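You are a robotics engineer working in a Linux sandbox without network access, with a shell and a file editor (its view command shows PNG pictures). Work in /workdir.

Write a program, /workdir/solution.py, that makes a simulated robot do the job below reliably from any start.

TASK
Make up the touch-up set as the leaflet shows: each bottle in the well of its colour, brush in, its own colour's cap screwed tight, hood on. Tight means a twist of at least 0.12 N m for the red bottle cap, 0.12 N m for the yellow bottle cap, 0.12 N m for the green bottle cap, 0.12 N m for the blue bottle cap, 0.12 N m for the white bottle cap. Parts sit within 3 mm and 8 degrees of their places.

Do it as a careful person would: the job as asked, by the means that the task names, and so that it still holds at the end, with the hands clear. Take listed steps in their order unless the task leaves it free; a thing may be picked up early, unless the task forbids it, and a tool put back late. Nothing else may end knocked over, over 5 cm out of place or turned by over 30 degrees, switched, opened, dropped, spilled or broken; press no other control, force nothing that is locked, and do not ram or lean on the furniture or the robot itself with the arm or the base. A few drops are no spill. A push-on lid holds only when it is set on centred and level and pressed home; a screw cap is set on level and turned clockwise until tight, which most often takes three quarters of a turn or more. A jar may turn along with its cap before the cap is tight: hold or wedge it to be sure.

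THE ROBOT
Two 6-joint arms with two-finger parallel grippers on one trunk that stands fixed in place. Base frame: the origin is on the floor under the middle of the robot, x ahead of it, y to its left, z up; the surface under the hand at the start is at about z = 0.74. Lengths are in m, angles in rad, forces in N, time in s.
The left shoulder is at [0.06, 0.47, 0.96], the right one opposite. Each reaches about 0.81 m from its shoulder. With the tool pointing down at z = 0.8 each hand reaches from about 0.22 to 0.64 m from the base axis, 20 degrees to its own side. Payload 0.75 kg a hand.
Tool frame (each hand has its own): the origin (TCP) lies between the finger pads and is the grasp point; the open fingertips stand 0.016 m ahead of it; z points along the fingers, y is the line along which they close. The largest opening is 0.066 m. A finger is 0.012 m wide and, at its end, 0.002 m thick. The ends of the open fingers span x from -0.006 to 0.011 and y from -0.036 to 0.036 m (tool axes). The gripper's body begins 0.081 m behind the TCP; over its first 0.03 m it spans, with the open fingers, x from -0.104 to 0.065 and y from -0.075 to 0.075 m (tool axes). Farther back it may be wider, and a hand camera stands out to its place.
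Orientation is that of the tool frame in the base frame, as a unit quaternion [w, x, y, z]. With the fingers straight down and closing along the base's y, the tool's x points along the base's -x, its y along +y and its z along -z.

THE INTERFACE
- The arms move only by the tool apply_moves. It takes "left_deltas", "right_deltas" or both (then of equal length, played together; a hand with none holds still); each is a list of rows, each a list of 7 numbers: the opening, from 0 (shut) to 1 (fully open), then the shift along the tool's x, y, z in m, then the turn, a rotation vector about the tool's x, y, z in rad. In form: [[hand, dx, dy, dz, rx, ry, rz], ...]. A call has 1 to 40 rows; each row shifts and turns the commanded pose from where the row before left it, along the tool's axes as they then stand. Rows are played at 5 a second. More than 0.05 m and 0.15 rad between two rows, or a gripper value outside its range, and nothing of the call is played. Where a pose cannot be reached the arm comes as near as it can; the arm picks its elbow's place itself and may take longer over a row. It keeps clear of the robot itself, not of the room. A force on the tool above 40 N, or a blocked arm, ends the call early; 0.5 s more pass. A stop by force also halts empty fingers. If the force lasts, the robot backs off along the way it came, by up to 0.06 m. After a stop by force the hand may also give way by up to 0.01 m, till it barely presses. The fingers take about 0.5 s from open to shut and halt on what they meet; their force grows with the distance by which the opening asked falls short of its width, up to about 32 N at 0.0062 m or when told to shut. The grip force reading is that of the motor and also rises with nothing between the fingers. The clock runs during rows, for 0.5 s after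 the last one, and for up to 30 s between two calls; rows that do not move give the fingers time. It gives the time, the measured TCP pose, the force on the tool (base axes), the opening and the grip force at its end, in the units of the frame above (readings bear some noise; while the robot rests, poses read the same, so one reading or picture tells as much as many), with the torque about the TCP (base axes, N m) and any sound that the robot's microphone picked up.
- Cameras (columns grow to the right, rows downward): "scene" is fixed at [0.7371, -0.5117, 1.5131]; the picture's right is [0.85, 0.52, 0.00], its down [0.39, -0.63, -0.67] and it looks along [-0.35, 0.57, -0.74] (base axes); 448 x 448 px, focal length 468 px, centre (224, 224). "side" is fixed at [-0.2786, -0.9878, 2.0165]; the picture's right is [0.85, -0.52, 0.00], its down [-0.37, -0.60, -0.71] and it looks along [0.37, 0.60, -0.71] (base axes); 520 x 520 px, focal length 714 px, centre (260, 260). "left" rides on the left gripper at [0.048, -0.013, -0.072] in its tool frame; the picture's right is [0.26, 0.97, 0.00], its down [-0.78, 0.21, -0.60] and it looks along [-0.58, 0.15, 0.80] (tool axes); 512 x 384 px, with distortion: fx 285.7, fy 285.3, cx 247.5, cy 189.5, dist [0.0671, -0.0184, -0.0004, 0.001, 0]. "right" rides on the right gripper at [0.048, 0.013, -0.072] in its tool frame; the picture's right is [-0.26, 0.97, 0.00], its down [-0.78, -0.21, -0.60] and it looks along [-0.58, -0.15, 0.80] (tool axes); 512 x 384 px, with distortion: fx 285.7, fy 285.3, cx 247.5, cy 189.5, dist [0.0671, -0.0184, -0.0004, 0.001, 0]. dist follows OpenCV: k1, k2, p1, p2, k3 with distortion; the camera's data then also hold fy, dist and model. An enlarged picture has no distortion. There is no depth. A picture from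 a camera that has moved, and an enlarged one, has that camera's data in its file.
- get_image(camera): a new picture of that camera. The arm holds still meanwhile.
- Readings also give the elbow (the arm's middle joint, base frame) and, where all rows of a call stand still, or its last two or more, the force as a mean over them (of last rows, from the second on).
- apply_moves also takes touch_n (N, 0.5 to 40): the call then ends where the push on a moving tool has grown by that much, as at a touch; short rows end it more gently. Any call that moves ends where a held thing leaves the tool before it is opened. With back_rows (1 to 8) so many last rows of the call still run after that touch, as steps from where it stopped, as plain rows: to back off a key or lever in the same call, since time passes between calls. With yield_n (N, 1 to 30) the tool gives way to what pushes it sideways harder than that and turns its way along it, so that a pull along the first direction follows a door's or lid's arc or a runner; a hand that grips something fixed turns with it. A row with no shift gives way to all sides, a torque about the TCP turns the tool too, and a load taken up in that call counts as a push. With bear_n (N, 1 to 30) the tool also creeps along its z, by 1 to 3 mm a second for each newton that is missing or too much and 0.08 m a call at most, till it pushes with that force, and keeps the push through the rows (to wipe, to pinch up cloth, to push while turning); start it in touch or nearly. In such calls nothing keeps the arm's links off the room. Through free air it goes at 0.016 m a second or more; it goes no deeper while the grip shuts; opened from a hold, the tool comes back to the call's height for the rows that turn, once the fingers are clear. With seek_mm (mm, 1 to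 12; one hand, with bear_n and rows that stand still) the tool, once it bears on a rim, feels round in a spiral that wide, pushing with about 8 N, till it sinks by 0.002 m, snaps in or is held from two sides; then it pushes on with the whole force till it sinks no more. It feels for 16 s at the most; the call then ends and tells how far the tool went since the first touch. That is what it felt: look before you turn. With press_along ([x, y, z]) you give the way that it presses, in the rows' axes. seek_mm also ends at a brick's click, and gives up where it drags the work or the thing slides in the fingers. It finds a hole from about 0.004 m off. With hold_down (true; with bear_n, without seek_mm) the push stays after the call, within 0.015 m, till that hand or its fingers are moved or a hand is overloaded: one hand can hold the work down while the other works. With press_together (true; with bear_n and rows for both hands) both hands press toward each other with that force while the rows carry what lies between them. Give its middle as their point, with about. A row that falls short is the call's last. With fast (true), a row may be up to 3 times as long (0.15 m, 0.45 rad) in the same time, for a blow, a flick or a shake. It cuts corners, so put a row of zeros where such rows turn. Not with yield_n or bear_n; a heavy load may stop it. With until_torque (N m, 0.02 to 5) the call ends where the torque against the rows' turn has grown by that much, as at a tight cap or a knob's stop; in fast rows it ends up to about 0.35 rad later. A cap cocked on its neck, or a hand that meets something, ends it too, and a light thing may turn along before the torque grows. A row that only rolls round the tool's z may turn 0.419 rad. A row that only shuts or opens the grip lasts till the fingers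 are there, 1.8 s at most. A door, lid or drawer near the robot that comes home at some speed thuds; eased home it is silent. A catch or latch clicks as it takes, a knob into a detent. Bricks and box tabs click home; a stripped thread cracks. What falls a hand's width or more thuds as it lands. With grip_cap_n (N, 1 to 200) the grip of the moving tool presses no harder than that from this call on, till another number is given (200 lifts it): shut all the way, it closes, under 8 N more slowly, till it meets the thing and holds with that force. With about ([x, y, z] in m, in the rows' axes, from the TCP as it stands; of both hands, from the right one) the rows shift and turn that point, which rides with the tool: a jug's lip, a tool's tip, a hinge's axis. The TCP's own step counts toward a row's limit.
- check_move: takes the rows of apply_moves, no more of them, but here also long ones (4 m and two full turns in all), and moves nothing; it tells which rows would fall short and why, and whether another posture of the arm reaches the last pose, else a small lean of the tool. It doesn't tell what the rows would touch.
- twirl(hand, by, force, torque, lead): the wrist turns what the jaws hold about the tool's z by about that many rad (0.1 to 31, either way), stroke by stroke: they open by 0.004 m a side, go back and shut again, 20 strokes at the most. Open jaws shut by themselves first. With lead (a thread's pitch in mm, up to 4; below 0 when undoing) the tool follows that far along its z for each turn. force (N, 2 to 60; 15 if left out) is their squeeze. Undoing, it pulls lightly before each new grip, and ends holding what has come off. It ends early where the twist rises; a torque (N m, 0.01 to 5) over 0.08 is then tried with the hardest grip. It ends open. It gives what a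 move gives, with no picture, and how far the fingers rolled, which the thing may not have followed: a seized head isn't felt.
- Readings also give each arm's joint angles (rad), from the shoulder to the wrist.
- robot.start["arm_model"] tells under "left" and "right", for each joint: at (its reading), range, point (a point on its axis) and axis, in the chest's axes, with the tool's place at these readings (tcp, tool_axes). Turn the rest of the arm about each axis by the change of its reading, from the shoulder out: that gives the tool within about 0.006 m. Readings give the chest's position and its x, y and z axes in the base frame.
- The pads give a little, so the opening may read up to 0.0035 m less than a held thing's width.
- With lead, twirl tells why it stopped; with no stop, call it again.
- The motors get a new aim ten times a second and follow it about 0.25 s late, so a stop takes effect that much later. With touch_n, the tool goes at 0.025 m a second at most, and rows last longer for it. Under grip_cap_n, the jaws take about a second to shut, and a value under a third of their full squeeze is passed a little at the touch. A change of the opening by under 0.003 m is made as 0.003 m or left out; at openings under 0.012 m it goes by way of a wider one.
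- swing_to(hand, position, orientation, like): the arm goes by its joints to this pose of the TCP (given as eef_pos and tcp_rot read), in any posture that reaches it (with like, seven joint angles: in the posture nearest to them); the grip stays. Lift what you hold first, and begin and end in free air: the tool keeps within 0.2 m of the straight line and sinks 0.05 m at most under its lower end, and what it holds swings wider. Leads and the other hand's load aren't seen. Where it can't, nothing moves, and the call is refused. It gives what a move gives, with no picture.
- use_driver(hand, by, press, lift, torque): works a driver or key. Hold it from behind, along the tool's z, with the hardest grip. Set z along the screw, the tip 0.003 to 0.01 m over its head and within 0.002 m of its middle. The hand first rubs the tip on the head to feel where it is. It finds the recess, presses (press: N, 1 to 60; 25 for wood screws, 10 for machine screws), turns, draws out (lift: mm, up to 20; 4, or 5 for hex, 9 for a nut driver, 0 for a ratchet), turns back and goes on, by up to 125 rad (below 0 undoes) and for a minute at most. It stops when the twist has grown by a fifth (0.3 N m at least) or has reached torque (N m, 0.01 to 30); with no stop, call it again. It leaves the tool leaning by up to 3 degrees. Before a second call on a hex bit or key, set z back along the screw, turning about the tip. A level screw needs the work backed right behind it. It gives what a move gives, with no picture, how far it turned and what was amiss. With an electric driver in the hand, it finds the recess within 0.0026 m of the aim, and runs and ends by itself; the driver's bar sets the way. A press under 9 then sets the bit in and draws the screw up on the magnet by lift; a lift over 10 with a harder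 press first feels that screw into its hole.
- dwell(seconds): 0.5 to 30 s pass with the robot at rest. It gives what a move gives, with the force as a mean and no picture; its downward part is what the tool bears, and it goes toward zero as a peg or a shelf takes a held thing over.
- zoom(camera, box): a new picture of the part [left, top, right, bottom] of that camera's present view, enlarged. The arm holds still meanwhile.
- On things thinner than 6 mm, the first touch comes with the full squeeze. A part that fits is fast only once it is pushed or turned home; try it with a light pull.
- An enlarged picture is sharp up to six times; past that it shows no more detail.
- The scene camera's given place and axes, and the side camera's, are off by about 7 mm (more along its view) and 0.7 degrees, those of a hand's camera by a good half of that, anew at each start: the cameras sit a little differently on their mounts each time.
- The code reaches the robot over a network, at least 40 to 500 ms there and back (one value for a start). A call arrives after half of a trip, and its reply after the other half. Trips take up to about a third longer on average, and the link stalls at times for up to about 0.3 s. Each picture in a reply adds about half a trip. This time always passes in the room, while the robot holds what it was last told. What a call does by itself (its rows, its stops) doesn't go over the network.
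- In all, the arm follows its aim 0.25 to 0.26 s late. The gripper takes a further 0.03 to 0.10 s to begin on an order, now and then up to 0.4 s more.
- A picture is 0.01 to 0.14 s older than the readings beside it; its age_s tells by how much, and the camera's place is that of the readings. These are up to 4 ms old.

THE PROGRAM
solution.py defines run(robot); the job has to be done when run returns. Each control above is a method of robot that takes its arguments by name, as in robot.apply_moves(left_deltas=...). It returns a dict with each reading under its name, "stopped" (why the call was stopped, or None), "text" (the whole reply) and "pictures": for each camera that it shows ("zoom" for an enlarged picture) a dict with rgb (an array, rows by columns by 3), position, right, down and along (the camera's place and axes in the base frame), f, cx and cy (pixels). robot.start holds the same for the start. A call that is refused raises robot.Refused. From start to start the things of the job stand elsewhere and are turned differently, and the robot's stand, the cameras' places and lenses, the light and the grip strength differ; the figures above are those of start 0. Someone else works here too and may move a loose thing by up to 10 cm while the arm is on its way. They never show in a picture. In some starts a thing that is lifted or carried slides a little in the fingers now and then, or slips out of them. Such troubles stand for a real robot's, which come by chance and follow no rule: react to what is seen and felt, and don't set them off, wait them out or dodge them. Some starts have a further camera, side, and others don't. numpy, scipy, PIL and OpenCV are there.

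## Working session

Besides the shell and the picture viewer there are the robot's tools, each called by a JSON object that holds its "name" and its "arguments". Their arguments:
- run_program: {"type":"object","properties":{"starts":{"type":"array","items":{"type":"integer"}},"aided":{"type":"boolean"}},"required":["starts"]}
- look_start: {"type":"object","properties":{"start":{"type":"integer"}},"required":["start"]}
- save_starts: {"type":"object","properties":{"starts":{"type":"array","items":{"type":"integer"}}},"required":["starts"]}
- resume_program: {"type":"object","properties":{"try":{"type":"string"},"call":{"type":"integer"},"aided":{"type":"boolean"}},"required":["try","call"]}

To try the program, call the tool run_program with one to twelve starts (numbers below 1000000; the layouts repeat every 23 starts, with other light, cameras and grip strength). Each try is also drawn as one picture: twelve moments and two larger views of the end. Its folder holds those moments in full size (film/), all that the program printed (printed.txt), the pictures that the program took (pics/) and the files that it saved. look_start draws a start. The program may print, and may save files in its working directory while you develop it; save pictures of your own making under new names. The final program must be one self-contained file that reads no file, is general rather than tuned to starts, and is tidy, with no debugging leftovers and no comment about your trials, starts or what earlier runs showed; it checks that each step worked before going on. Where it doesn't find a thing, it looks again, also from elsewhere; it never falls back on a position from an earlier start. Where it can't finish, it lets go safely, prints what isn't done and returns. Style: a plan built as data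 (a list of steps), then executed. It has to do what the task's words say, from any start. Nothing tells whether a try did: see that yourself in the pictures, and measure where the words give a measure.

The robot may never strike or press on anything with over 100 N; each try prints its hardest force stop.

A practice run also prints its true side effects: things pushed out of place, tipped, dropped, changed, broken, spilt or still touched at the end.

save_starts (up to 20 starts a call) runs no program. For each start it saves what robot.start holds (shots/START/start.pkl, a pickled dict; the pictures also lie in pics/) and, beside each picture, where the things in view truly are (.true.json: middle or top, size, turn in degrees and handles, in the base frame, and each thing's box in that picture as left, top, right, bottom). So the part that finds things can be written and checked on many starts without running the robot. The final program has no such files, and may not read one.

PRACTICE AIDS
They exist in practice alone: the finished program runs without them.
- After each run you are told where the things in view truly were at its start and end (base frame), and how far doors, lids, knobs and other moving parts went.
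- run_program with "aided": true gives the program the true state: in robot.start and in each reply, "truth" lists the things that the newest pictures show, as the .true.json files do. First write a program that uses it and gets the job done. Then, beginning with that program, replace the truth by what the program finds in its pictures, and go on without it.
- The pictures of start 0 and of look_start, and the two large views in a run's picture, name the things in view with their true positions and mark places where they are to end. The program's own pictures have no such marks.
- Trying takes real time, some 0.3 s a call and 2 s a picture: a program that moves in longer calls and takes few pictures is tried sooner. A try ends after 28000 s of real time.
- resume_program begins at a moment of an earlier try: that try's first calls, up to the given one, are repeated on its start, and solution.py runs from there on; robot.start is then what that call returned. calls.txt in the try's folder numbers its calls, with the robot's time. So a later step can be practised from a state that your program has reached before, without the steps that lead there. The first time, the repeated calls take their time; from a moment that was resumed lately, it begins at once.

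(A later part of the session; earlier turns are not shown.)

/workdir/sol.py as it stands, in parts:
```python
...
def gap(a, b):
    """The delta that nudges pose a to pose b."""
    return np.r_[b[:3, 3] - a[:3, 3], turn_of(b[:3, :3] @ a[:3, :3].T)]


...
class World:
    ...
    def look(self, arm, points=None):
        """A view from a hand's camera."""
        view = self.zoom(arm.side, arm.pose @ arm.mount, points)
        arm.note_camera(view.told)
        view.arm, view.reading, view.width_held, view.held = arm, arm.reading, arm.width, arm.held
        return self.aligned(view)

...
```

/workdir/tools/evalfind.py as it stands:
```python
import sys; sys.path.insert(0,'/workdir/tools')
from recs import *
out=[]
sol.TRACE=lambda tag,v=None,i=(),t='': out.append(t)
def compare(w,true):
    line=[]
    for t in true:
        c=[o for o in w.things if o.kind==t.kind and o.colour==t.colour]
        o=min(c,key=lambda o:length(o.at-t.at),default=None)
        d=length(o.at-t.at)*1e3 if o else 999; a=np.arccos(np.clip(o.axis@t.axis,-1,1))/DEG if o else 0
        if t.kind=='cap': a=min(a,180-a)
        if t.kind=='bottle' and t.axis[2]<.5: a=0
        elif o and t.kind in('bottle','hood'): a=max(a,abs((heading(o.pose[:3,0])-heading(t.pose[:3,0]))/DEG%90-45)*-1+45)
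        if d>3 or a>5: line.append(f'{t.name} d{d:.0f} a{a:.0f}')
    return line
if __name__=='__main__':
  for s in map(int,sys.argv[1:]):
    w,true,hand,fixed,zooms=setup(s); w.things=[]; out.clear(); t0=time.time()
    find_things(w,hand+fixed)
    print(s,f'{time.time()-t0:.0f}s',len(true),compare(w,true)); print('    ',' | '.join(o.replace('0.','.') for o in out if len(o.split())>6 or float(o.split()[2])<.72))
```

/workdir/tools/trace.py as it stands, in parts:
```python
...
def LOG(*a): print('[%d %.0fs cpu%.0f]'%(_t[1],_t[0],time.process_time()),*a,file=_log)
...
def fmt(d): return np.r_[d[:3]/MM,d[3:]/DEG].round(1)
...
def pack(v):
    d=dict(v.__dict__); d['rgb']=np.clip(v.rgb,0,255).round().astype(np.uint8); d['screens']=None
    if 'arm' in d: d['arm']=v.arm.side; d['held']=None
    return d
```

```bash
cd /workdir && cat tools/trace.py tools/build.sh tools/offline.py; cat /tmp/e7.py; cat /tmp/s6.py /tmp/s8.py
```

```text
# ---- development tracing (appended to experiments only)
import os, pickle, time, sys
np.set_printoptions(precision=4,suppress=True,linewidth=200)
os.makedirs('tr',exist_ok=True); _log=open('log.txt','w',buffering=1); _n=[0]; _robot=[None]; _t=[0,0]; _truth={}
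def LOG(*a): print('[%d %.0fs cpu%.0f]'%(_t[1],_t[0],time.process_time()),*a,file=_log)
def TRACE(tag,view=None,items=(),text=''):
    if view is None: return LOG(tag,text)
    _n[0]+=1; im=np.clip(view.rgb,0,255).astype(np.uint8)[:,:,::-1].copy()
    for k,(shape,pose) in enumerate(items):
        P,N,L=outline(shape,pose,view,(),200)
        for u in view.project(P)[0]: cv2.circle(im,tuple((u*16).astype(int)),8,((255,0,255),(0,255,0),(0,0,255))[min(k,2)],-1,cv2.LINE_AA,4)
    t='%d %s %s'%(_n[0],tag,text); cv2.putText(im,t,(3,14),0,.45,(0,0,0),3); cv2.putText(im,t,(3,14),0,.45,(0,255,255),1)
    cv2.imwrite('tr/%04d.jpg'%_n[0],im,[1,85]); LOG('pic',t)
class Spy:
    def __init__(s,r): s.r=r; s.start=r.start; s.Refused=r.Refused; s.see(r.start)
    def see(s,out):
        _t[0]=out.get('t',_t[0])
        for t in out.get('truth',()): _truth.setdefault('all',[]).append(t)
        if 'truth' in out: _truth['last']=out['truth']
    def __getattr__(s,name):
        def f(**kw):
            out=getattr(s.r,name)(**kw); _t[1]+=1; s.see(out)
            if out.get('stopped'): LOG('STOPPED',name,out['stopped'])
            if out.get('sound') or 'sound' in out.get('text','').lower(): LOG('SOUND',[l for l in out['text'].split('\n') if 'sound' in l.lower()])
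            return out
        return f
def tpose(t):
    return frame(Rotation.from_euler('ZX',[t['yaw'],t['tilt']],degrees=True).as_matrix(),t['centre'])
def true_things(start):
    out=[]
    for t in start['truth']:
        n=t['name']; kind='bottle' if 'touch-up bottle' in n else 'cap' if 'cap' in n else 'brush' if 'brush' in n else 'hood' if 'hood' in n else None
        if kind is None: continue
        P=tpose(t)
        if kind=='hood': P=P@spin(Z*np.pi/2)
        if not any(o.kind==kind and length(o.at-P[:3,3])<.004 for o in out): out.append(Thing(kind,n.split()[0] if kind in('bottle','cap') else 'dark' if kind=='hood' else 'white',P))
    return out
def fmt(d): return np.r_[d[:3]/MM,d[3:]/DEG].round(1)
def setup(robot,views=4):
    robot=Spy(robot); w=World(robot); w.things=true_things(robot.start)
    hood=[t for t in w.things if t.kind=='hood'][0]
    true_tray=shift((.485+.05*round((hood.at[0]-.57)/.05),.03+.05*round((hood.at[1]-.03)/.05),TRAY_Z))
    w.calibration=Calibration(w.arms.values(),true_tray); w.true_tray=true_tray
    for arm in w.arms.values():
        arm.take_aim(); w.park(arm); w.sight_fingers(arm)
    for arm in w.arms.values():
        s=SIDES[arm.side]
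        for y,dist,az,sl in ((.07,.24,-40,.5),(.06,.17,0,.5),(.08,.17,-85,.5),(.1,.17,-50,.15),(.03,.17,-45,.8))[:views]:
            P=carry(w.tray,(0,y*s,0)); pose,c=w.viewpoint(arm,P,dist,level(az*s*DEG),sl)
            if pose is None: continue
            w.travel(arm,pose); w.sight_tray(w.look(arm))
        w.park(arm)
    for t in w.things: t.pose=w.tray@inv(true_tray)@t.pose
    LOG('tray',fmt(gap(true_tray,w.tray)))
    return w
def told(w,thing):
    ts=[t for t in _truth.get('last',()) if thing.kind in t['name'] and ('cap' in t['name'])==(thing.kind=='cap')]
    if not ts: return None
    t=min(ts,key=lambda t:length(np.array(t['centre'])-thing.at)); return (t['name'],((np.array(t['centre'])-w.true_tray[:3,3])/MM).round(1),t['yaw'],t['tilt'])
def well(w,colour,z,yaw=-np.pi/2): return w.tray@frame(turn(Z*yaw),np.array([0,(COLOURS.index(colour)-2)*50,z])*MM)
def pick_of(w,kind,colour=None): return [t for t in w.things if t.kind==kind and t.home is None and (colour is None or t.colour==colour)][0]
_rec=open('plays.pkl','wb'); _play=Arm.play; _nc=Arm.note_camera
def play(s,aims,**o):
    a0,r0=s.aim,s.reading; out=_play(s,aims,**o)
    pickle.dump(dict(k='play',n=_t[1],t=_t[0],side=s.side,aim0=a0,r0=r0,aims=np.array(aims),r=s.reading,F=s.reply[s.side+'_contact_force'],T=s.torque,o=o,held=s.held and s.held.kind,stop=out,habit=s.habit.copy(),fn=[sys._getframe(i).f_code.co_name for i in (1,2)]),_rec); _rec.flush(); return out
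def note_camera(s,told):
    _nc(s,told); pickle.dump(dict(k='cam',n=_t[1],side=s.side,r=s.reading),_rec)
Arm.play=play; Arm.note_camera=note_camera
def save(w,name):
    r=w.robot; w.robot=None
    for a in w.arms.values(): a.robot=None
    import copyreg,io
    class P(pickle.Pickler):
        def persistent_id(s,o):
            if isinstance(o,type) and o.__name__ in globals() and globals()[o.__name__] is o and o.__module__==World.__module__: return o.__name__
    with open(name+'.pkl','wb') as f: P(f,2).dump((w,_t[1]))
    w.robot=r
    for a in w.arms.values(): a.robot=r
    LOG('SAVED',name)
def load(path,robot):
    class U(pickle.Unpickler):
        def persistent_load(s,i): return globals()[i]
    w,n=U(open(path,'rb')).load(); _t[1]=n; w.robot=Spy(robot)
    for a in w.arms.values(): a.robot=w.robot; a.force=np.zeros(3)
    return w
def FT(arm): return np.array(arm.reply[arm.side+'_contact_force']),arm.torque
def pack(v):
    d=dict(v.__dict__); d['rgb']=np.clip(v.rgb,0,255).round().astype(np.uint8); d['screens']=None
    if 'arm' in d: d['arm']=v.arm.side; d['held']=None
    return d
#!/bin/bash
# build.sh            -> solution.py = final program
# build.sh exp.py     -> solution.py = program + experiment (redefines run)
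cd /workdir
python3 - "$@" <<'P'
import glob,sys
s='\n\n'.join(open(f).read().rstrip('\n')+'\n' for f in sorted(glob.glob('src/*.py')))
open('sol.py','w').write(s)
for a in sys.argv[1:]: s+='\n\n'+open(a).read()
open('solution.py','w').write(s)
P
python3 -m py_compile solution.py
# offline world from saved shots (truth), for planner checks
import pickle,json,glob,sys,time,os
sys.path.insert(0,'/workdir')
import sol; from sol import *
np.set_printoptions(precision=3,suppress=True,linewidth=200)
OFF={}
def tpose(t): return frame(Rotation.from_euler('ZX',[t['yaw'],t['tilt']],degrees=True).as_matrix(),t['centre'])
def truth(n):
    out=[]
    for s in (n%23,n%23+23):
      for f in sorted(glob.glob(f'/workdir/shots/{s}/pics/*.true.json')):
        d=json.load(open(f)); L=d if isinstance(d,list) else [v for v in d.values() if isinstance(v,list)][0]
        for t in L:
            n_=t['name']; kind='bottle' if 'touch-up bottle' in n_ else 'cap' if 'bottle cap' in n_ else 'brush' if 'brush insert' in n_ else 'hood' if 'hood' in n_ else None
            if kind is None: continue
            P=tpose(t)
            if kind=='hood': P=P@spin(Z*np.pi/2)
            col=n_.split()[0] if kind in('bottle','cap') else 'dark' if kind=='hood' else 'white'
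            if not any(o.kind==kind and (length(o.at-P[:3,3])<.012 or kind!='brush' and o.colour==col) for o in out): out.append(Thing(kind,col,P))
    return out
class Fake:
    def __init__(s,n): s.start=pickle.load(open(f'/workdir/shots/{n}/start.pkl','rb'))
def tray_of(n):
    h=[t for t in truth(n) if t.kind=='hood'][0]
    if n%23==15: return shift((.535,.13,TRAY_Z))
    if n%23 in (4,19): h.pose=shift((0,-.05,0))@h.pose
    return shift((.485+.05*round((h.at[0]-.57)/.05),.03+.05*round((h.at[1]-.03)/.05),TRAY_Z))
def world(n):
    w=World(Fake(n)); w.things=truth(n); w.calibration.tray=tray_of(n); return w
def run(robot):
    robot=Spy(robot); w=World(robot); rec=dict(hand=[],fixed=[],zooms=[],start=robot.start)
    try:
        for arm in w.arms.values():
            arm.take_aim(); w.park(arm); w.sight_fingers(arm)
        rec['park']={s:a.reading for s,a in w.arms.items()}
        find_tray(w); LOG('tray guess',w.tray[:3,3]); rec['guess']=w.tray
        for cam in w.fixed_cameras:
            rec['fixed'].append((cam,pack(w.gaze(cam,carry(w.tray,corners((-130,40),(-140,140),(0,)))))))
            for ys in ((-460,-130),(-170,170),(130,490)):
                rec['fixed'].append((cam,pack(w.gaze(cam,carry(w.tray,corners((-220,130),ys,(-30,)))))))
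        bottles=[t for t in true_things({'truth':_truth['all']}) if t.kind=='bottle']
        for cam in w.fixed_cameras:
            for b in bottles: rec['zooms'].append((cam,b.colour,pack(w.gaze(cam,carry(b.pose,SKINS['bottle']*1.6)))))
        for arm in w.arms.values():
            for stop in TOUR:
                for v in tour(w,arm,[stop]):
                    rec['hand'].append(pack(v))
                    for b in bottles:
                        if b.colour=='white' and v.sees(b.at[None]).all() and length(b.at-v.eye)<.4: rec['zooms'].append((arm.side,b.colour,pack(w.look(arm,carry(b.pose,SKINS['bottle']*1.6)))))
        w.park(arm)
    except Trouble as e: LOG('TROUBLE',e); print('TROUBLE',e)
    rec['truth']=_truth['all']; rec['errors']={s:a.errors for s,a in w.arms.items()}; rec['tray']=w.tray
    pickle.dump(rec,open('rec.pkl','wb')); save(w,'toured'); LOG('tray',w.tray[:3,3],heading(w.tray[:3,0])/DEG)
import sys; sys.path.insert(0,'/workdir/tools')
from recs import *
s=int(sys.argv[1]); w,true,hand,fixed,zooms=setup(s); views=hand+fixed
E=Evidence(w,views)
pal=np.array([(255,255,255),(0,0,255),(0,255,0),(255,255,0),(255,0,0),(0,160,160)],float); ims=[]
for k in [int(a) for a in sys.argv[2:]]:
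    L=E.looks[k].astype(np.float32); im=np.nan_to_num(L)@pal; im[np.isnan(L[...,0])]+=(50,0,50); rgb=views[k].rgb.copy()
    for shape,pose in [(t.shape,t.pose) for t in true]+[(BENCH,w.tray)]:
        for u in views[k].project(outline(shape,pose,views[k],(),60 if shape is not BENCH else 200)[0])[0]: cv2.circle(rgb,tuple((u*16).astype(int)),10,(255,0,255),-1,cv2.LINE_AA,4)
    ims+=[rgb,im]
sheet(ims,4,scale=.72)
print({k:(a.errors/np.r_[[DEG]*6,[MM]*3,[DEG]*3,[MM]*3]).round(1) for k,a in w.arms.items()})
import sys; sys.path.insert(0,'/workdir/tools')
from recs import *
pal=np.array([(255,255,255),(0,0,255),(0,255,0),(255,255,0),(255,0,0),(0,160,160)],float); ims=[]
for a in sys.argv[1:]:
    s,kind,col=a.split(','); w,true,hand,fixed,zooms=setup(int(s)); w.things=[]
    t=[t for t in true if t.kind==kind and t.colour==col][0]; core=carry(t.pose,Z*CORES[kind]*MM)
    w0=[v for v in hand+fixed if v.sees(core[None]).all()]; w0.sort(key=lambda v:-v.f/length(v.eye-core)); E=Evidence(w,w0)
    pose,sc=climb(E,kind,col,rest_poses(w.tray,kind,core),np.array([1,1,0,0,0,1])); f=fit_shape(t.shape,t.pose,best_views(w0,t,w.solids(opaque=True)),spread_of((2.5,2.5,1),(1,1,7)),w.solids(opaque=True))
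    print(a,len(w0),'true score',E.score(kind,col,t.pose[None]).round(2),'support',round(f.support,2),'climb',round(sc,2),(gap(t.pose,pose)/(MM,MM,MM,DEG,DEG,DEG)).round())
    row=[]
    for v,L in list(zip(w0,E.looks))[:7]:
        p,d=v.project(core); r=.04*v.f/d; M=np.array([[r/55,0,p[0]-r],[0,r/55,p[1]-r]])
        im=np.where(L==255,0,L/100)@pal; im[L[...,LOOK_NAMES.index(col)]==255]=(60,0,60)
        a_,b_=[cv2.warpAffine(np.float32(i),M,(110,110),flags=cv2.WARP_INVERSE_MAP|cv2.INTER_LINEAR) for i in (v.rgb,im)]
        for u in v.project(outline(t.shape,pose,v,(),50)[0])[0]: cv2.circle(a_,tuple(((u-p+r)*55/r*16).astype(int)),10,(255,0,255),-1,cv2.LINE_AA,4)
        row+=[a_,b_]
    ims+=(row+[np.zeros((110,110,3))]*14)[:14]
sheet(ims,14)
```

```bash
cd /workdir && python3 - <<'P'
s=open('/tmp/e7.py').read()
s=s.replace("""                    rec['hand'].append(pack(v))
""","""                    rec['hand'].append(pack(v))
                    if len(rec['hand']) in (6,16,17):
                        robot.dwell(seconds=2); v2=w.look(arm); LOG('exposure',v.rgb.mean().round(1),v2.rgb.mean().round(1),fmt(gap(v.pose,v2.pose)))
""")
open('/tmp/e7.py','w').write(s)
P
tools/build.sh tools/trace.py /tmp/e7.py && echo ok
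```

```text
ok
```

{"name": "run_program", "arguments": {"starts": [112,113,114,115,116,117,118,119,120,121,122], "aided": true}}

```text
start 112: the program ran to its end; ended at 94 s after 83 calls; force stops 0; side effects: none; picture: runs/021_start112/film.png
truly, at the start (base frame, m): red touch-up bottle middle [0.566, 0.341, 0.78], turned 147.0 degrees; brush insert middle [0.318, 0.265, 0.76], turned -21.0 degrees; yellow touch-up bottle middle [0.563, 0.207, 0.78], turned 63.0 degrees; brush insert middle [0.311, 0.352, 0.76], turned -32.0 degrees; green touch-up bottle middle [0.362, 0.241, 0.78], turned 57.0 degrees; brush insert middle [0.453, -0.154, 0.76], turned -113.0 degrees; blue touch-up bottle middle [0.363, 0.353, 0.78], turned -15.0 degrees; brush insert middle [0.461, -0.253, 0.76], turned 89.0 degrees; white touch-up bottle middle [0.451, 0.228, 0.78], turned -10.0 degrees; brush insert middle [0.512, 0.237, 0.76], turned 39.0 degrees; clear hood middle [0.57, 0.03, 0.801], turned -90.0 degrees; red bottle cap middle [0.305, -0.202, 0.765], turned -116.0 degrees; yellow bottle cap middle [0.334, -0.258, 0.765], turned -124.0 degrees; green bottle cap middle [0.429, -0.075, 0.765], turned -15.0 degrees; blue bottle cap middle [0.327, -0.002, 0.765], turned -56.0 degrees; white bottle cap middle [0.525, -0.2, 0.765], turned -145.0 degrees
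truly, at the end (base frame, m): red touch-up bottle middle [0.566, 0.341, 0.78], turned 147.0 degrees; brush insert middle [0.318, 0.265, 0.76], turned -21.0 degrees; yellow touch-up bottle middle [0.563, 0.207, 0.78], turned 63.0 degrees; brush insert middle [0.311, 0.352, 0.76], turned -32.0 degrees; green touch-up bottle middle [0.362, 0.241, 0.78], turned 57.0 degrees; brush insert middle [0.453, -0.154, 0.76], turned -113.0 degrees; blue touch-up bottle middle [0.363, 0.353, 0.78], turned -15.0 degrees; brush insert middle [0.461, -0.253, 0.76], turned 89.0 degrees; white touch-up bottle middle [0.451, 0.228, 0.78], turned -10.0 degrees; brush insert middle [0.512, 0.237, 0.76], turned 39.0 degrees; clear hood middle [0.57, 0.03, 0.801], turned -90.0 degrees; red bottle cap middle [0.305, -0.202, 0.765], turned -116.0 degrees; yellow bottle cap middle [0.334, -0.258, 0.765], turned -124.0 degrees; green bottle cap middle [0.429, -0.075, 0.765], turned -15.0 degrees; white bottle cap middle [0.525, -0.2, 0.765], turned -145.0 degrees

start 113: the program ran to its end; ended at 115 s after 80 calls; force stops 0; side effects: none; picture: runs/021_start113/film.png
truly, at the start (base frame, m): red touch-up bottle middle [0.523, 0.273, 0.78], turned 120.0 degrees; brush insert middle [0.327, -0.084, 0.76], turned -63.0 degrees; yellow touch-up bottle middle [0.528, 0.38, 0.78], turned 166.0 degrees; brush insert middle [0.345, 0.219, 0.76], turned 110.0 degrees; green touch-up bottle middle [0.323, 0.365, 0.78], turned 171.0 degrees; brush insert middle [0.38, 0.195, 0.76], turned 110.0 degrees; blue touch-up bottle middle [0.289, -0.016, 0.78], turned -74.0 degrees; brush insert middle [0.43, -0.09, 0.762], turned -83.0 degrees; white touch-up bottle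 middle [0.303, 0.117, 0.78], turned -37.0 degrees; brush insert middle [0.432, 0.127, 0.76], turned -171.0 degrees; clear hood middle [0.57, 0.03, 0.801], turned -90.0 degrees; red bottle cap middle [0.429, -0.229, 0.765], turned -170.0 degrees; yellow bottle cap middle [0.558, -0.206, 0.765], turned 23.0 degrees; green bottle cap middle [0.508, -0.283, 0.765], turned 85.0 degrees; blue bottle cap middle [0.39, -0.153, 0.765], turned 84.0 degrees; white bottle cap middle [0.465, -0.362, 0.753], turned -169.0 degrees
truly, at the end (base frame, m): red touch-up bottle middle [0.523, 0.273, 0.78], turned 120.0 degrees; brush insert middle [0.327, -0.084, 0.76], turned -63.0 degrees; yellow touch-up bottle middle [0.528, 0.38, 0.78], turned 166.0 degrees; brush insert middle [0.345, 0.219, 0.76], turned 110.0 degrees; green touch-up bottle middle [0.323, 0.365, 0.78], turned 171.0 degrees; brush insert middle [0.38, 0.195, 0.76], turned 110.0 degrees; blue touch-up bottle middle [0.289, -0.016, 0.78], turned -74.0 degrees; brush insert middle [0.43, -0.09, 0.762], turned -83.0 degrees; white touch-up bottle middle [0.303, 0.117, 0.78], turned -37.0 degrees; brush insert middle [0.432, 0.127, 0.76], turned -171.0 degrees; clear hood middle [0.57, 0.03, 0.801], turned -90.0 degrees; red bottle cap middle [0.429, -0.229, 0.765], turned -170.0 degrees; yellow bottle cap middle [0.558, -0.206, 0.765], turned 23.0 degrees; green bottle cap middle [0.508, -0.283, 0.765], turned 85.0 degrees; blue bottle cap middle [0.39, -0.153, 0.765], turned 84.0 degrees; white bottle cap middle [0.465, -0.362, 0.753], turned -169.0 degrees

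start 114: the program ran to its end; ended at 96 s after 80 calls; force stops 0; side effects: none; picture: runs/021_start114/film.png
truly, at the start (base frame, m): red touch-up bottle middle [0.476, 0.426, 0.78], turned -67.0 degrees; brush insert middle [0.538, 0.401, 0.76], turned 76.0 degrees; yellow touch-up bottle middle [0.434, 0.36, 0.78], turned 18.0 degrees; brush insert middle [0.416, -0.095, 0.76], turned -105.0 degrees; green touch-up bottle middle [0.644, 0.374, 0.78], turned -112.0 degrees; brush insert middle [0.444, 0.125, 0.76], turned 123.0 degrees; blue touch-up bottle middle [0.433, 0.219, 0.78], turned 110.0 degrees; brush insert middle [0.388, -0.157, 0.755], turned -75.0 degrees; white touch-up bottle middle [0.655, 0.269, 0.78], turned -55.0 degrees; brush insert middle [0.48, -0.263, 0.76], turned 166.0 degrees; clear hood middle [0.67, 0.08, 0.801], turned -90.0 degrees; red bottle cap middle [0.398, 0.003, 0.765], turned -36.0 degrees; yellow bottle cap middle [0.6, -0.131, 0.765], turned -20.0 degrees; green bottle cap middle [0.396, -0.054, 0.765], turned -153.0 degrees; blue bottle cap middle [0.427, -0.151, 0.765], turned 87.0 degrees; white bottle cap middle [0.621, -0.274, 0.765], turned -144.0 degrees
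truly, at the end (base frame, m): red touch-up bottle middle [0.476, 0.426, 0.78], turned -67.0 degrees; brush insert middle [0.538, 0.401, 0.76], turned 76.0 degrees; yellow touch-up bottle middle [0.434, 0.36, 0.78], turned 18.0 degrees; brush insert middle [0.416, -0.095, 0.76], turned -105.0 degrees; green touch-up bottle middle [0.644, 0.374, 0.78], turned -112.0 degrees; brush insert middle [0.444, 0.125, 0.76], turned 123.0 degrees; blue touch-up bottle middle [0.433, 0.219, 0.78], turned 110.0 degrees; brush insert middle [0.388, -0.157, 0.755], turned -75.0 degrees; white touch-up bottle middle [0.655, 0.269, 0.78], turned -55.0 degrees; brush insert middle [0.48, -0.263, 0.76], turned 166.0 degrees; clear hood middle [0.67, 0.08, 0.801], turned -90.0 degrees; red bottle cap middle [0.398, 0.003, 0.765], turned -36.0 degrees; yellow bottle cap middle [0.6, -0.131, 0.765], turned -20.0 degrees; green bottle cap middle [0.396, -0.054, 0.765], turned -153.0 degrees; blue bottle cap middle [0.427, -0.151, 0.765], turned 87.0 degrees; white bottle cap middle [0.621, -0.274, 0.765], turned -144.0 degrees

start 115: the program ran to its end; ended at 98 s after 83 calls; force stops 0; side effects: none; picture: runs/021_start115/film.png
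truly, at the start (base frame, m): red touch-up bottle middle [0.308, 0.19, 0.78], turned 20.0 degrees; brush insert middle [0.365, -0.026, 0.76], turned 1.0 degrees; yellow touch-up bottle middle [0.501, 0.388, 0.78], turned -88.0 degrees; brush insert middle [0.38, 0.222, 0.76], turned 52.0 degrees; green touch-up bottle middle [0.529, 0.274, 0.78], turned 52.0 degrees; brush insert middle [0.305, -0.103, 0.76], turned -63.0 degrees; blue touch-up bottle middle [0.41, 0.274, 0.78], turned -131.0 degrees; brush insert middle [0.352, -0.06, 0.76], turned -4.0 degrees; white touch-up bottle middle [0.405, 0.167, 0.78], turned 46.0 degrees; brush insert middle [0.514, -0.288, 0.76], turned -89.0 degrees; clear hood middle [0.57, 0.03, 0.801], turned -90.0 degrees; red bottle cap middle [0.492, -0.2, 0.765], turned -3.0 degrees; yellow bottle cap middle [0.33, 0.065, 0.765], turned -80.0 degrees; green bottle cap middle [0.385, -0.354, 0.753], turned -12.0 degrees; blue bottle cap middle [0.557, -0.258, 0.765], turned 135.0 degrees; white bottle cap middle [0.343, -0.275, 0.765], turned 76.0 degrees
truly, at the end (base frame, m): red touch-up bottle middle [0.308, 0.19, 0.78], turned 20.0 degrees; brush insert middle [0.365, -0.026, 0.76], turned 1.0 degrees; yellow touch-up bottle middle [0.501, 0.388, 0.78], turned -88.0 degrees; brush insert middle [0.38, 0.222, 0.76], turned 52.0 degrees; green touch-up bottle middle [0.529, 0.274, 0.78], turned 52.0 degrees; brush insert middle [0.305, -0.103, 0.76], turned -63.0 degrees; blue touch-up bottle middle [0.41, 0.274, 0.78], turned -131.0 degrees; brush insert middle [0.352, -0.06, 0.76], turned -4.0 degrees; white touch-up bottle middle [0.405, 0.167, 0.78], turned 46.0 degrees; brush insert middle [0.514, -0.288, 0.76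], turned -89.0 degrees; clear hood middle [0.57, 0.03, 0.801], turned -90.0 degrees; red bottle cap middle [0.492, -0.2, 0.765], turned -3.0 degrees; yellow bottle cap middle [0.33, 0.065, 0.765], turned -80.0 degrees; green bottle cap middle [0.385, -0.354, 0.753], turned -12.0 degrees; blue bottle cap middle [0.557, -0.258, 0.765], turned 135.0 degrees; white bottle cap middle [0.343, -0.275, 0.765], turned 76.0 degrees

start 116: the program ran to its end; ended at 94 s after 82 calls; force stops 0; side effects: none; picture: runs/021_start116/film.png
truly, at the start (base frame, m): red touch-up bottle middle [0.309, 0.334, 0.78], turned 152.0 degrees; brush insert middle [0.412, 0.357, 0.76], turned 59.0 degrees; yellow touch-up bottle middle [0.396, 0.234, 0.78], turned 54.0 degrees; brush insert middle [0.289, 0.072, 0.755], turned -103.0 degrees; green touch-up bottle middle [0.584, 0.346, 0.78], turned 100.0 degrees; brush insert middle [0.442, -0.092, 0.76], turned 124.0 degrees; blue touch-up bottle middle [0.512, 0.39, 0.78], turned 36.0 degrees; brush insert middle [0.523, -0.089, 0.76], turned 122.0 degrees; white touch-up bottle middle [0.286, 0.233, 0.78], turned 8.0 degrees; brush insert middle [0.343, 0.197, 0.76], turned 151.0 degrees; clear hood middle [0.57, 0.08, 0.801], turned -90.0 degrees; red bottle cap middle [0.541, -0.267, 0.765], turned -20.0 degrees; yellow bottle cap middle [0.533, -0.187, 0.765], turned 146.0 degrees; green bottle cap middle [0.542, -0.129, 0.765], turned -13.0 degrees; blue bottle cap middle [0.305, -0.083, 0.765], turned -4.0 degrees; white bottle cap middle [0.32, 0.006, 0.765], turned 89.0 degrees
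truly, at the end (base frame, m): red touch-up bottle middle [0.309, 0.334, 0.78], turned 152.0 degrees; brush insert middle [0.412, 0.357, 0.76], turned 59.0 degrees; yellow touch-up bottle middle [0.396, 0.234, 0.78], turned 54.0 degrees; brush insert middle [0.289, 0.072, 0.755], turned -103.0 degrees; green touch-up bottle middle [0.584, 0.346, 0.78], turned 100.0 degrees; brush insert middle [0.442, -0.092, 0.76], turned 124.0 degrees; blue touch-up bottle middle [0.512, 0.39, 0.78], turned 36.0 degrees; brush insert middle [0.523, -0.089, 0.76], turned 122.0 degrees; white touch-up bottle middle [0.286, 0.233, 0.78], turned 8.0 degrees; brush insert middle [0.343, 0.197, 0.76], turned 151.0 degrees; clear hood middle [0.57, 0.08, 0.801], turned -90.0 degrees; red bottle cap middle [0.541, -0.267, 0.765], turned -20.0 degrees; yellow bottle cap middle [0.533, -0.187, 0.765], turned 146.0 degrees; green bottle cap middle [0.542, -0.129, 0.765], turned -13.0 degrees; blue bottle cap middle [0.305, -0.083, 0.765], turned -4.0 degrees; white bottle cap middle [0.32, 0.006, 0.765], turned 89.0 degrees

start 117: the program ran to its end; ended at 97 s after 83 calls; force stops 0; side effects: none; picture: runs/021_start117/film.png
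truly, at the start (base frame, m): red touch-up bottle middle [0.434, 0.253, 0.78], turned 26.0 degrees; brush insert middle [0.552, 0.481, 0.748], turned 168.0 degrees; yellow touch-up bottle middle [0.561, 0.335, 0.78], turned -118.0 degrees; brush insert middle [0.452, -0.127, 0.76], turned 164.0 degrees; green touch-up bottle middle [0.381, 0.086, 0.78], turned -115.0 degrees; brush insert middle [0.42, -0.141, 0.76], turned -2.0 degrees; blue touch-up bottle middle [0.591, 0.234, 0.78], turned 167.0 degrees; brush insert middle [0.359, 0.306, 0.76], turned 35.0 degrees; white touch-up bottle middle [0.642, 0.291, 0.78], turned -50.0 degrees; brush insert middle [0.367, 0.039, 0.76], turned -161.0 degrees; clear hood middle [0.619, 0.019, 0.801], turned 91.0 degrees; red bottle cap middle [0.51, -0.35, 0.753], turned -1.0 degrees; yellow bottle cap middle [0.356, -0.205, 0.765], turned -95.0 degrees; green bottle cap middle [0.365, -0.25, 0.765], turned 125.0 degrees; blue bottle cap middle [0.58, -0.288, 0.765], turned -22.0 degrees; white bottle cap middle [0.446, -0.25, 0.765], turned -41.0 degrees
truly, at the end (base frame, m): red touch-up bottle middle [0.434, 0.253, 0.78], turned 26.0 degrees; brush insert middle [0.552, 0.481, 0.748], turned 168.0 degrees; yellow touch-up bottle middle [0.561, 0.335, 0.78], turned -118.0 degrees; brush insert middle [0.452, -0.127, 0.76], turned 164.0 degrees; green touch-up bottle middle [0.381, 0.086, 0.78], turned -115.0 degrees; brush insert middle [0.42, -0.141, 0.76], turned -2.0 degrees; blue touch-up bottle middle [0.591, 0.234, 0.78], turned 167.0 degrees; brush insert middle [0.359, 0.306, 0.76], turned 35.0 degrees; white touch-up bottle middle [0.642, 0.291, 0.78], turned -50.0 degrees; brush insert middle [0.367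, 0.039, 0.76], turned -161.0 degrees; clear hood middle [0.619, 0.019, 0.801], turned 91.0 degrees; red bottle cap middle [0.51, -0.35, 0.753], turned -1.0 degrees; yellow bottle cap middle [0.356, -0.205, 0.765], turned -95.0 degrees; green bottle cap middle [0.365, -0.25, 0.765], turned 125.0 degrees; blue bottle cap middle [0.58, -0.288, 0.765], turned -22.0 degrees; white bottle cap middle [0.446, -0.25, 0.765], turned -41.0 degrees

start 118: the program ran to its end; ended at 99 s after 84 calls; force stops 0; side effects: none; picture: runs/021_start118/film.png
truly, at the start (base frame, m): red touch-up bottle middle [0.336, 0.391, 0.78], turned 9.0 degrees; brush insert middle [0.58, 0.388, 0.76], turned 38.0 degrees; yellow touch-up bottle middle [0.511, 0.391, 0.78], turned -14.0 degrees; brush insert middle [0.324, 0.047, 0.76], turned 86.0 degrees; green touch-up bottle middle [0.417, 0.455, 0.78], turned 168.0 degrees; brush insert middle [0.523, -0.157, 0.76], turned 40.0 degrees; blue touch-up bottle middle [0.33, 0.319, 0.78], turned 131.0 degrees; brush insert middle [0.33, -0.197, 0.76], turned -155.0 degrees; white touch-up bottle middle [0.494, 0.477, 0.78], turned -16.0 degrees; brush insert middle [0.53, 0.34, 0.76], turned -100.0 degrees; clear hood middle [0.57, 0.13, 0.801], turned -90.0 degrees; red bottle cap middle [0.418, -0.011, 0.765], turned 168.0 degrees; yellow bottle cap middle [0.554, -0.213, 0.765], turned 101.0 degrees; green bottle cap middle [0.287, -0.055, 0.765], turned 37.0 degrees; blue bottle cap middle [0.389, -0.218, 0.765], turned 110.0 degrees; white bottle cap middle [0.32, -0.145, 0.765], turned 152.0 degrees
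truly, at the end (base frame, m): red touch-up bottle middle [0.336, 0.391, 0.78], turned 9.0 degrees; brush insert middle [0.58, 0.388, 0.76], turned 38.0 degrees; yellow touch-up bottle middle [0.511, 0.391, 0.78], turned -14.0 degrees; brush insert middle [0.324, 0.047, 0.76], turned 86.0 degrees; green touch-up bottle middle [0.417, 0.455, 0.78], turned 168.0 degrees; brush insert middle [0.523, -0.157, 0.76], turned 40.0 degrees; blue touch-up bottle middle [0.33, 0.319, 0.78], turned 131.0 degrees; brush insert middle [0.33, -0.197, 0.76], turned -155.0 degrees; white touch-up bottle middle [0.494, 0.477, 0.78], turned -16.0 degrees; brush insert middle [0.53, 0.34, 0.76], turned -100.0 degrees; clear hood middle [0.57, 0.13, 0.801], turned -90.0 degrees; red bottle cap middle [0.418, -0.011, 0.765], turned 168.0 degrees; yellow bottle cap middle [0.554, -0.213, 0.765], turned 101.0 degrees; green bottle cap middle [0.287, -0.055, 0.765], turned 37.0 degrees; blue bottle cap middle [0.389, -0.218, 0.765], turned 110.0 degrees; white bottle cap middle [0.32, -0.145, 0.765], turned 152.0 degrees

start 119: the program ran to its end; ended at 104 s after 80 calls; force stops 0; side effects: none; picture: runs/021_start119/film.png
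truly, at the start (base frame, m): red touch-up bottle middle [0.353, 0.16, 0.78], turned 28.0 degrees; brush insert middle [0.328, -0.021, 0.76], turned -54.0 degrees; yellow touch-up bottle middle [0.541, 0.229, 0.78], turned -32.0 degrees; brush insert middle [0.345, 0.21, 0.76], turned 87.0 degrees; green touch-up bottle middle [0.462, 0.219, 0.78], turned -47.0 degrees; brush insert middle [0.432, 0.139, 0.762], turned -119.0 degrees; blue touch-up bottle middle [0.342, 0.376, 0.78], turned -22.0 degrees; brush insert middle [0.314, -0.214, 0.76], turned 59.0 degrees; white touch-up bottle middle [0.286, 0.134, 0.78], turned -123.0 degrees; brush insert middle [0.415, 0.192, 0.76], turned 40.0 degrees; clear hood middle [0.562, 0.063, 0.801], turned -94.0 degrees; red bottle cap middle [0.572, -0.258, 0.765], turned 140.0 degrees; yellow bottle cap middle [0.291, -0.131, 0.765], turned 35.0 degrees; green bottle cap middle [0.306, -0.264, 0.765], turned -67.0 degrees; blue bottle cap middle [0.526, -0.262, 0.765], turned -102.0 degrees; white bottle cap middle [0.419, -0.271, 0.765], turned 29.0 degrees
truly, at the end (base frame, m): red touch-up bottle middle [0.353, 0.16, 0.78], turned 28.0 degrees; brush insert middle [0.328, -0.021, 0.76], turned -54.0 degrees; yellow touch-up bottle middle [0.541, 0.229, 0.78], turned -32.0 degrees; brush insert middle [0.345, 0.21, 0.76], turned 87.0 degrees; green touch-up bottle middle [0.462, 0.219, 0.78], turned -47.0 degrees; brush insert middle [0.432, 0.139, 0.762], turned -119.0 degrees; blue touch-up bottle middle [0.342, 0.376, 0.78], turned -22.0 degrees; brush insert middle [0.314, -0.214, 0.76], turned 59.0 degrees; white touch-up bottle middle [0.286, 0.134, 0.78], turned -123.0 degrees; brush insert middle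 [0.415, 0.192, 0.76], turned 40.0 degrees; clear hood middle [0.562, 0.063, 0.801], turned -94.0 degrees; red bottle cap middle [0.572, -0.258, 0.765], turned 140.0 degrees; yellow bottle cap middle [0.291, -0.131, 0.765], turned 35.0 degrees; green bottle cap middle [0.306, -0.264, 0.765], turned -67.0 degrees; blue bottle cap middle [0.526, -0.262, 0.765], turned -102.0 degrees; white bottle cap middle [0.419, -0.271, 0.765], turned 29.0 degrees

start 120: the program ran to its end; ended at 98 s after 83 calls; force stops 0; side effects: none; picture: runs/021_start120/film.png
truly, at the start (base frame, m): red touch-up bottle middle [0.547, 0.44, 0.78], turned 33.0 degrees; brush insert middle [0.457, 0.095, 0.76], turned 119.0 degrees; yellow touch-up bottle middle [0.563, 0.313, 0.78], turned -3.0 degrees; brush insert middle [0.379, 0.031, 0.76], turned 149.0 degrees; green touch-up bottle middle [0.379, 0.485, 0.78], turned 119.0 degrees; brush insert middle [0.613, 0.383, 0.76], turned 43.0 degrees; blue touch-up bottle middle [0.351, 0.129, 0.78], turned -68.0 degrees; brush insert middle [0.371, 0.181, 0.76], turned 130.0 degrees; white touch-up bottle middle [0.391, 0.299, 0.78], turned 58.0 degrees; brush insert middle [0.614, -0.108, 0.76], turned 89.0 degrees; clear hood middle [0.62, 0.13, 0.801], turned -90.0 degrees; red bottle cap middle [0.457, -0.263, 0.753], turned -180.0 degrees; yellow bottle cap middle [0.36, -0.026, 0.765], turned 38.0 degrees; green bottle cap middle [0.453, -0.039, 0.765], turned 154.0 degrees; blue bottle cap middle [0.536, -0.258, 0.753], turned 0.0 degrees; white bottle cap middle [0.406, -0.155, 0.765], turned 30.0 degrees
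truly, at the end (base frame, m): red touch-up bottle middle [0.547, 0.44, 0.78], turned 33.0 degrees; brush insert middle [0.457, 0.095, 0.76], turned 119.0 degrees; yellow touch-up bottle middle [0.563, 0.313, 0.78], turned -3.0 degrees; brush insert middle [0.379, 0.031, 0.76], turned 149.0 degrees; green touch-up bottle middle [0.379, 0.485, 0.78], turned 119.0 degrees; brush insert middle [0.613, 0.383, 0.76], turned 43.0 degrees; blue touch-up bottle middle [0.351, 0.129, 0.78], turned -68.0 degrees; brush insert middle [0.371, 0.181, 0.76], turned 130.0 degrees; white touch-up bottle middle [0.391, 0.299, 0.78], turned 58.0 degrees; brush insert middle [0.614, -0.108, 0.76], turned 89.0 degrees; clear hood middle [0.62, 0.13, 0.801], turned -90.0 degrees; red bottle cap middle [0.457, -0.263, 0.753], turned -180.0 degrees; yellow bottle cap middle [0.36, -0.026, 0.765], turned 38.0 degrees; green bottle cap middle [0.453, -0.039, 0.765], turned 154.0 degrees; blue bottle cap middle [0.536, -0.258, 0.753], turned 0.0 degrees; white bottle cap middle [0.406, -0.155, 0.765], turned 30.0 degrees

start 121: the program ran to its end; ended at 106 s after 83 calls; force stops 0; side effects: none; picture: runs/021_start121/film.png
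truly, at the start (base frame, m): red touch-up bottle middle [0.482, 0.292, 0.78], turned 69.0 degrees; brush insert middle [0.486, -0.116, 0.76], turned -98.0 degrees; yellow touch-up bottle middle [0.688, 0.23, 0.78], turned 163.0 degrees; brush insert middle [0.367, 0.268, 0.767], turned -128.0 degrees; green touch-up bottle middle [0.642, 0.308, 0.78], turned -4.0 degrees; brush insert middle [0.5, 0.153, 0.76], turned 73.0 degrees; blue touch-up bottle middle [0.421, 0.369, 0.78], turned -21.0 degrees; brush insert middle [0.521, -0.301, 0.76], turned 32.0 degrees; white touch-up bottle middle [0.577, 0.371, 0.78], turned -84.0 degrees; brush insert middle [0.602, -0.213, 0.76], turned -35.0 degrees; clear hood middle [0.67, 0.03, 0.801], turned -90.0 degrees; red bottle cap middle [0.478, -0.184, 0.765], turned 8.0 degrees; yellow bottle cap middle [0.427, -0.117, 0.765], turned 47.0 degrees; green bottle cap middle [0.617, -0.146, 0.765], turned 144.0 degrees; blue bottle cap middle [0.431, 0.042, 0.765], turned -24.0 degrees; white bottle cap middle [0.566, -0.326, 0.765], turned -45.0 degrees
truly, at the end (base frame, m): red touch-up bottle middle [0.482, 0.292, 0.78], turned 69.0 degrees; brush insert middle [0.486, -0.116, 0.76], turned -98.0 degrees; yellow touch-up bottle middle [0.688, 0.23, 0.78], turned 163.0 degrees; brush insert middle [0.367, 0.268, 0.767], turned -128.0 degrees; green touch-up bottle middle [0.642, 0.308, 0.78], turned -4.0 degrees; brush insert middle [0.5, 0.153, 0.76], turned 73.0 degrees; blue touch-up bottle middle [0.421, 0.369, 0.78], turned -21.0 degrees; brush insert middle [0.521, -0.301, 0.76], turned 32.0 degrees; white touch-up bottle middle [0.577, 0.371, 0.78], turned -84.0 degrees; brush insert middle [0.602,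 -0.213, 0.76], turned -35.0 degrees; clear hood middle [0.67, 0.03, 0.801], turned -90.0 degrees; red bottle cap middle [0.478, -0.184, 0.765], turned 8.0 degrees; yellow bottle cap middle [0.427, -0.117, 0.765], turned 47.0 degrees; green bottle cap middle [0.617, -0.146, 0.765], turned 144.0 degrees; blue bottle cap middle [0.431, 0.042, 0.765], turned -24.0 degrees; white bottle cap middle [0.566, -0.326, 0.765], turned -45.0 degrees

start 122: the program ran to its end; ended at 107 s after 81 calls; force stops 0; side effects: none; picture: runs/021_start122/film.png
truly, at the start (base frame, m): red touch-up bottle middle [0.418, 0.23, 0.78], turned 0.0 degrees; brush insert middle [0.517, 0.362, 0.76], turned 112.0 degrees; yellow touch-up bottle middle [0.291, 0.137, 0.78], turned -105.0 degrees; brush insert middle [0.434, 0.059, 0.76], turned 7.0 degrees; green touch-up bottle middle [0.57, 0.325, 0.78], turned 128.0 degrees; brush insert middle [0.537, 0.271, 0.76], turned -147.0 degrees; blue touch-up bottle middle [0.454, 0.279, 0.78], turned 158.0 degrees; brush insert middle [0.278, -0.095, 0.752], turned 54.0 degrees; white touch-up bottle middle [0.329, 0.3, 0.78], turned -147.0 degrees; brush insert middle [0.424, 0.162, 0.76], turned 157.0 degrees; clear hood middle [0.57, 0.03, 0.801], turned -90.0 degrees; red bottle cap middle [0.348, -0.296, 0.765], turned 10.0 degrees; yellow bottle cap middle [0.435, -0.22, 0.765], turned -155.0 degrees; green bottle cap middle [0.321, 0.039, 0.765], turned 16.0 degrees; blue bottle cap middle [0.52, -0.242, 0.765], turned -51.0 degrees; white bottle cap middle [0.327, -0.226, 0.765], turned 94.0 degrees
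truly, at the end (base frame, m): red touch-up bottle middle [0.418, 0.23, 0.78], turned 0.0 degrees; brush insert middle [0.517, 0.362, 0.76], turned 112.0 degrees; yellow touch-up bottle middle [0.291, 0.137, 0.78], turned -105.0 degrees; brush insert middle [0.434, 0.059, 0.76], turned 7.0 degrees; green touch-up bottle middle [0.57, 0.325, 0.78], turned 128.0 degrees; brush insert middle [0.537, 0.271, 0.76], turned -147.0 degrees; blue touch-up bottle middle [0.454, 0.279, 0.78], turned 158.0 degrees; brush insert middle [0.278, -0.095, 0.752], turned 54.0 degrees; white touch-up bottle middle [0.329, 0.3, 0.78], turned -147.0 degrees; brush insert middle [0.424, 0.162, 0.76], turned 157.0 degrees; clear hood middle [0.57, 0.03, 0.801], turned -90.0 degrees; red bottle cap middle [0.348, -0.296, 0.765], turned 10.0 degrees; yellow bottle cap middle [0.435, -0.22, 0.765], turned -155.0 degrees; green bottle cap middle [0.321, 0.039, 0.765], turned 16.0 degrees; blue bottle cap middle [0.52, -0.242, 0.765], turned -51.0 degrees; white bottle cap middle [0.327, -0.226, 0.765], turned 94.0 degrees
```

```bash
cd /workdir && grep -h exposure runs/021_*/log.txt | cut -c1-90 | head -12; (python3 tools/evalfind.py 112 113 114 115 116 117 > /tmp/a.txt 2>&1 &  python3 tools/evalfind.py 118 119 120 121 122 > /tmp/b.txt 2>&1; wait); cat /tmp/a.txt /tmp/b.txt | cut -c1-420
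```

```text
[47 32s cpu4] exposure 119.7 115.0 [-0.5  0.6  0.3  0.1 -0.1 -0.1]
[72 73s cpu6] exposure 114.3 121.0 [-0.5 -0.4 -0.1 -0.   0.  -0. ]
[76 79s cpu7] exposure 104.0 104.5 [ 0.2  0.6  0.2  0.1 -0.1  0.1]
[46 44s cpu3] exposure 95.3 100.5 [-0.5  0.2 -0.2  0.   0.   0. ]
[69 91s cpu5] exposure 108.4 114.9 [-0.5 -0.3 -0.2 -0.  -0.  -0. ]
[73 98s cpu6] exposure 94.2 101.4 [0.4 1.  0.7 0.  0.  0.3]
[47 39s cpu4] exposure 103.5 106.4 [-0.4  0.3 -0.3 -0.  -0.   0.1]
[71 76s cpu6] exposure 124.3 108.5 [-0.   1.6  0.8  0.1 -0.2  0.2]
[75 84s cpu7] exposure 138.2 159.0 [-0.2 -0.5 -0.1 -0.   0.  -0. ]
[46 34s cpu3] exposure 109.3 121.0 [-0.5  0.2 -0.2  0.   0.1  0. ]
[72 77s cpu6] exposure 152.1 131.9 [-0.4 -0.3 -0.2 -0.   0.  -0. ]
[76 83s cpu6] exposure 122.8 116.4 [ 0.1  0.5  0.3  0.1 -0.1  0. ]
112 12s 16 []
     
113 14s 16 ['brush d2 a5']
     
114 18s 16 []
     white brush .79 of .31 .29 .27 .48 .45 .31 .31 .31 .31 .31 .31 .31 .34 .34 .79
115 22s 16 ['white cap d999 a0']
     red bottle .74 of .74 .36 .40 .40 .25 .26 | dark hood .93 of .42 .44 .49 .35 .93 | white cap .50 of .26 .26 .26 .26 .25 .27 .26 .26 .24 .26 .24 .24 .28 .25 .28 .30 .19 .17 | white brush .76 of .47 .76 .44 .41 .43 .21
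116 26s 16 ['white bottle d8 a19', 'brush d136 a105']
     dark hood .95 of .43 .49 .45 .40 .95 | white bottle .50 of .36 .35 .35 .35 .34 .33 .35 .35 .35 .35 .35 .35 .28 .28 .28 .28 .26 .50 | white cap .93 of .37 .36 .36 .37 .93 | white brush .87 of .47 .47 .46 .45 .46 .46 .87 | white brush .50 of .47 .47 .46 .45 .46 .46 .36 .38 .36 .37 .36 .36 .47 .47 .49 .47 .47 .45
117 10s 16 ['brush d0 a180']
     
118 15s 16 []
     green bottle .74 of .74 .32 .32 .36 .23 | green cap .85 of .63 .45 .47 .41 .63 .85 | dark hood .85 of .43 .56 .57 .47 .85 | white bottle .75 of .75 .43 .46 .40 .32 .33
119 18s 16 ['hood d427 a90', 'brush d3 a5']
     dark hood .54 of .45 .40 .42 .40 .54 .51 .40 .42 .41 .41 .41 .43 .42 .36 .34 .37 .24 .30
120 11s 16 []
     
121 37s 16 ['white cap d999 a0', 'yellow cap d999 a0', 'brush d151 a63', 'brush d188 a130', 'green bottle d1 a7', 'yellow bottle d1 a5']
     yellow cap .50 of .43 .35 .38 .43 .31 .32 .31 .34 | dark hood .84 of .42 .45 .40 .36 .84 | white bottle .74 of .74 .32 .32 .32 .33 .31 | white cap .50 of .32 .34 .33 .35 .35 .32 .32 .32 .32 .32 .33 .34 .25 .26 .25 .25 .26 .25 | white brush .82 of .36 .34 .34 .31 .33 .35 .72 .82 | white brush .72 of .36 .34 .34 .31 .33 .35 .72 .70 .32 .38 .34 .33 .32 .33 .33 .32 .33 .33 | white brush .50 of .35 .34 .34 .35 .32 .3
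122 17s 16 ['brush d27 a80']
     white brush .59 of .59 .59 .56 .45 .45 .53 .58 .36 .33 .46 .44 .43 .46 .43 .46 .44 .45 .47
```

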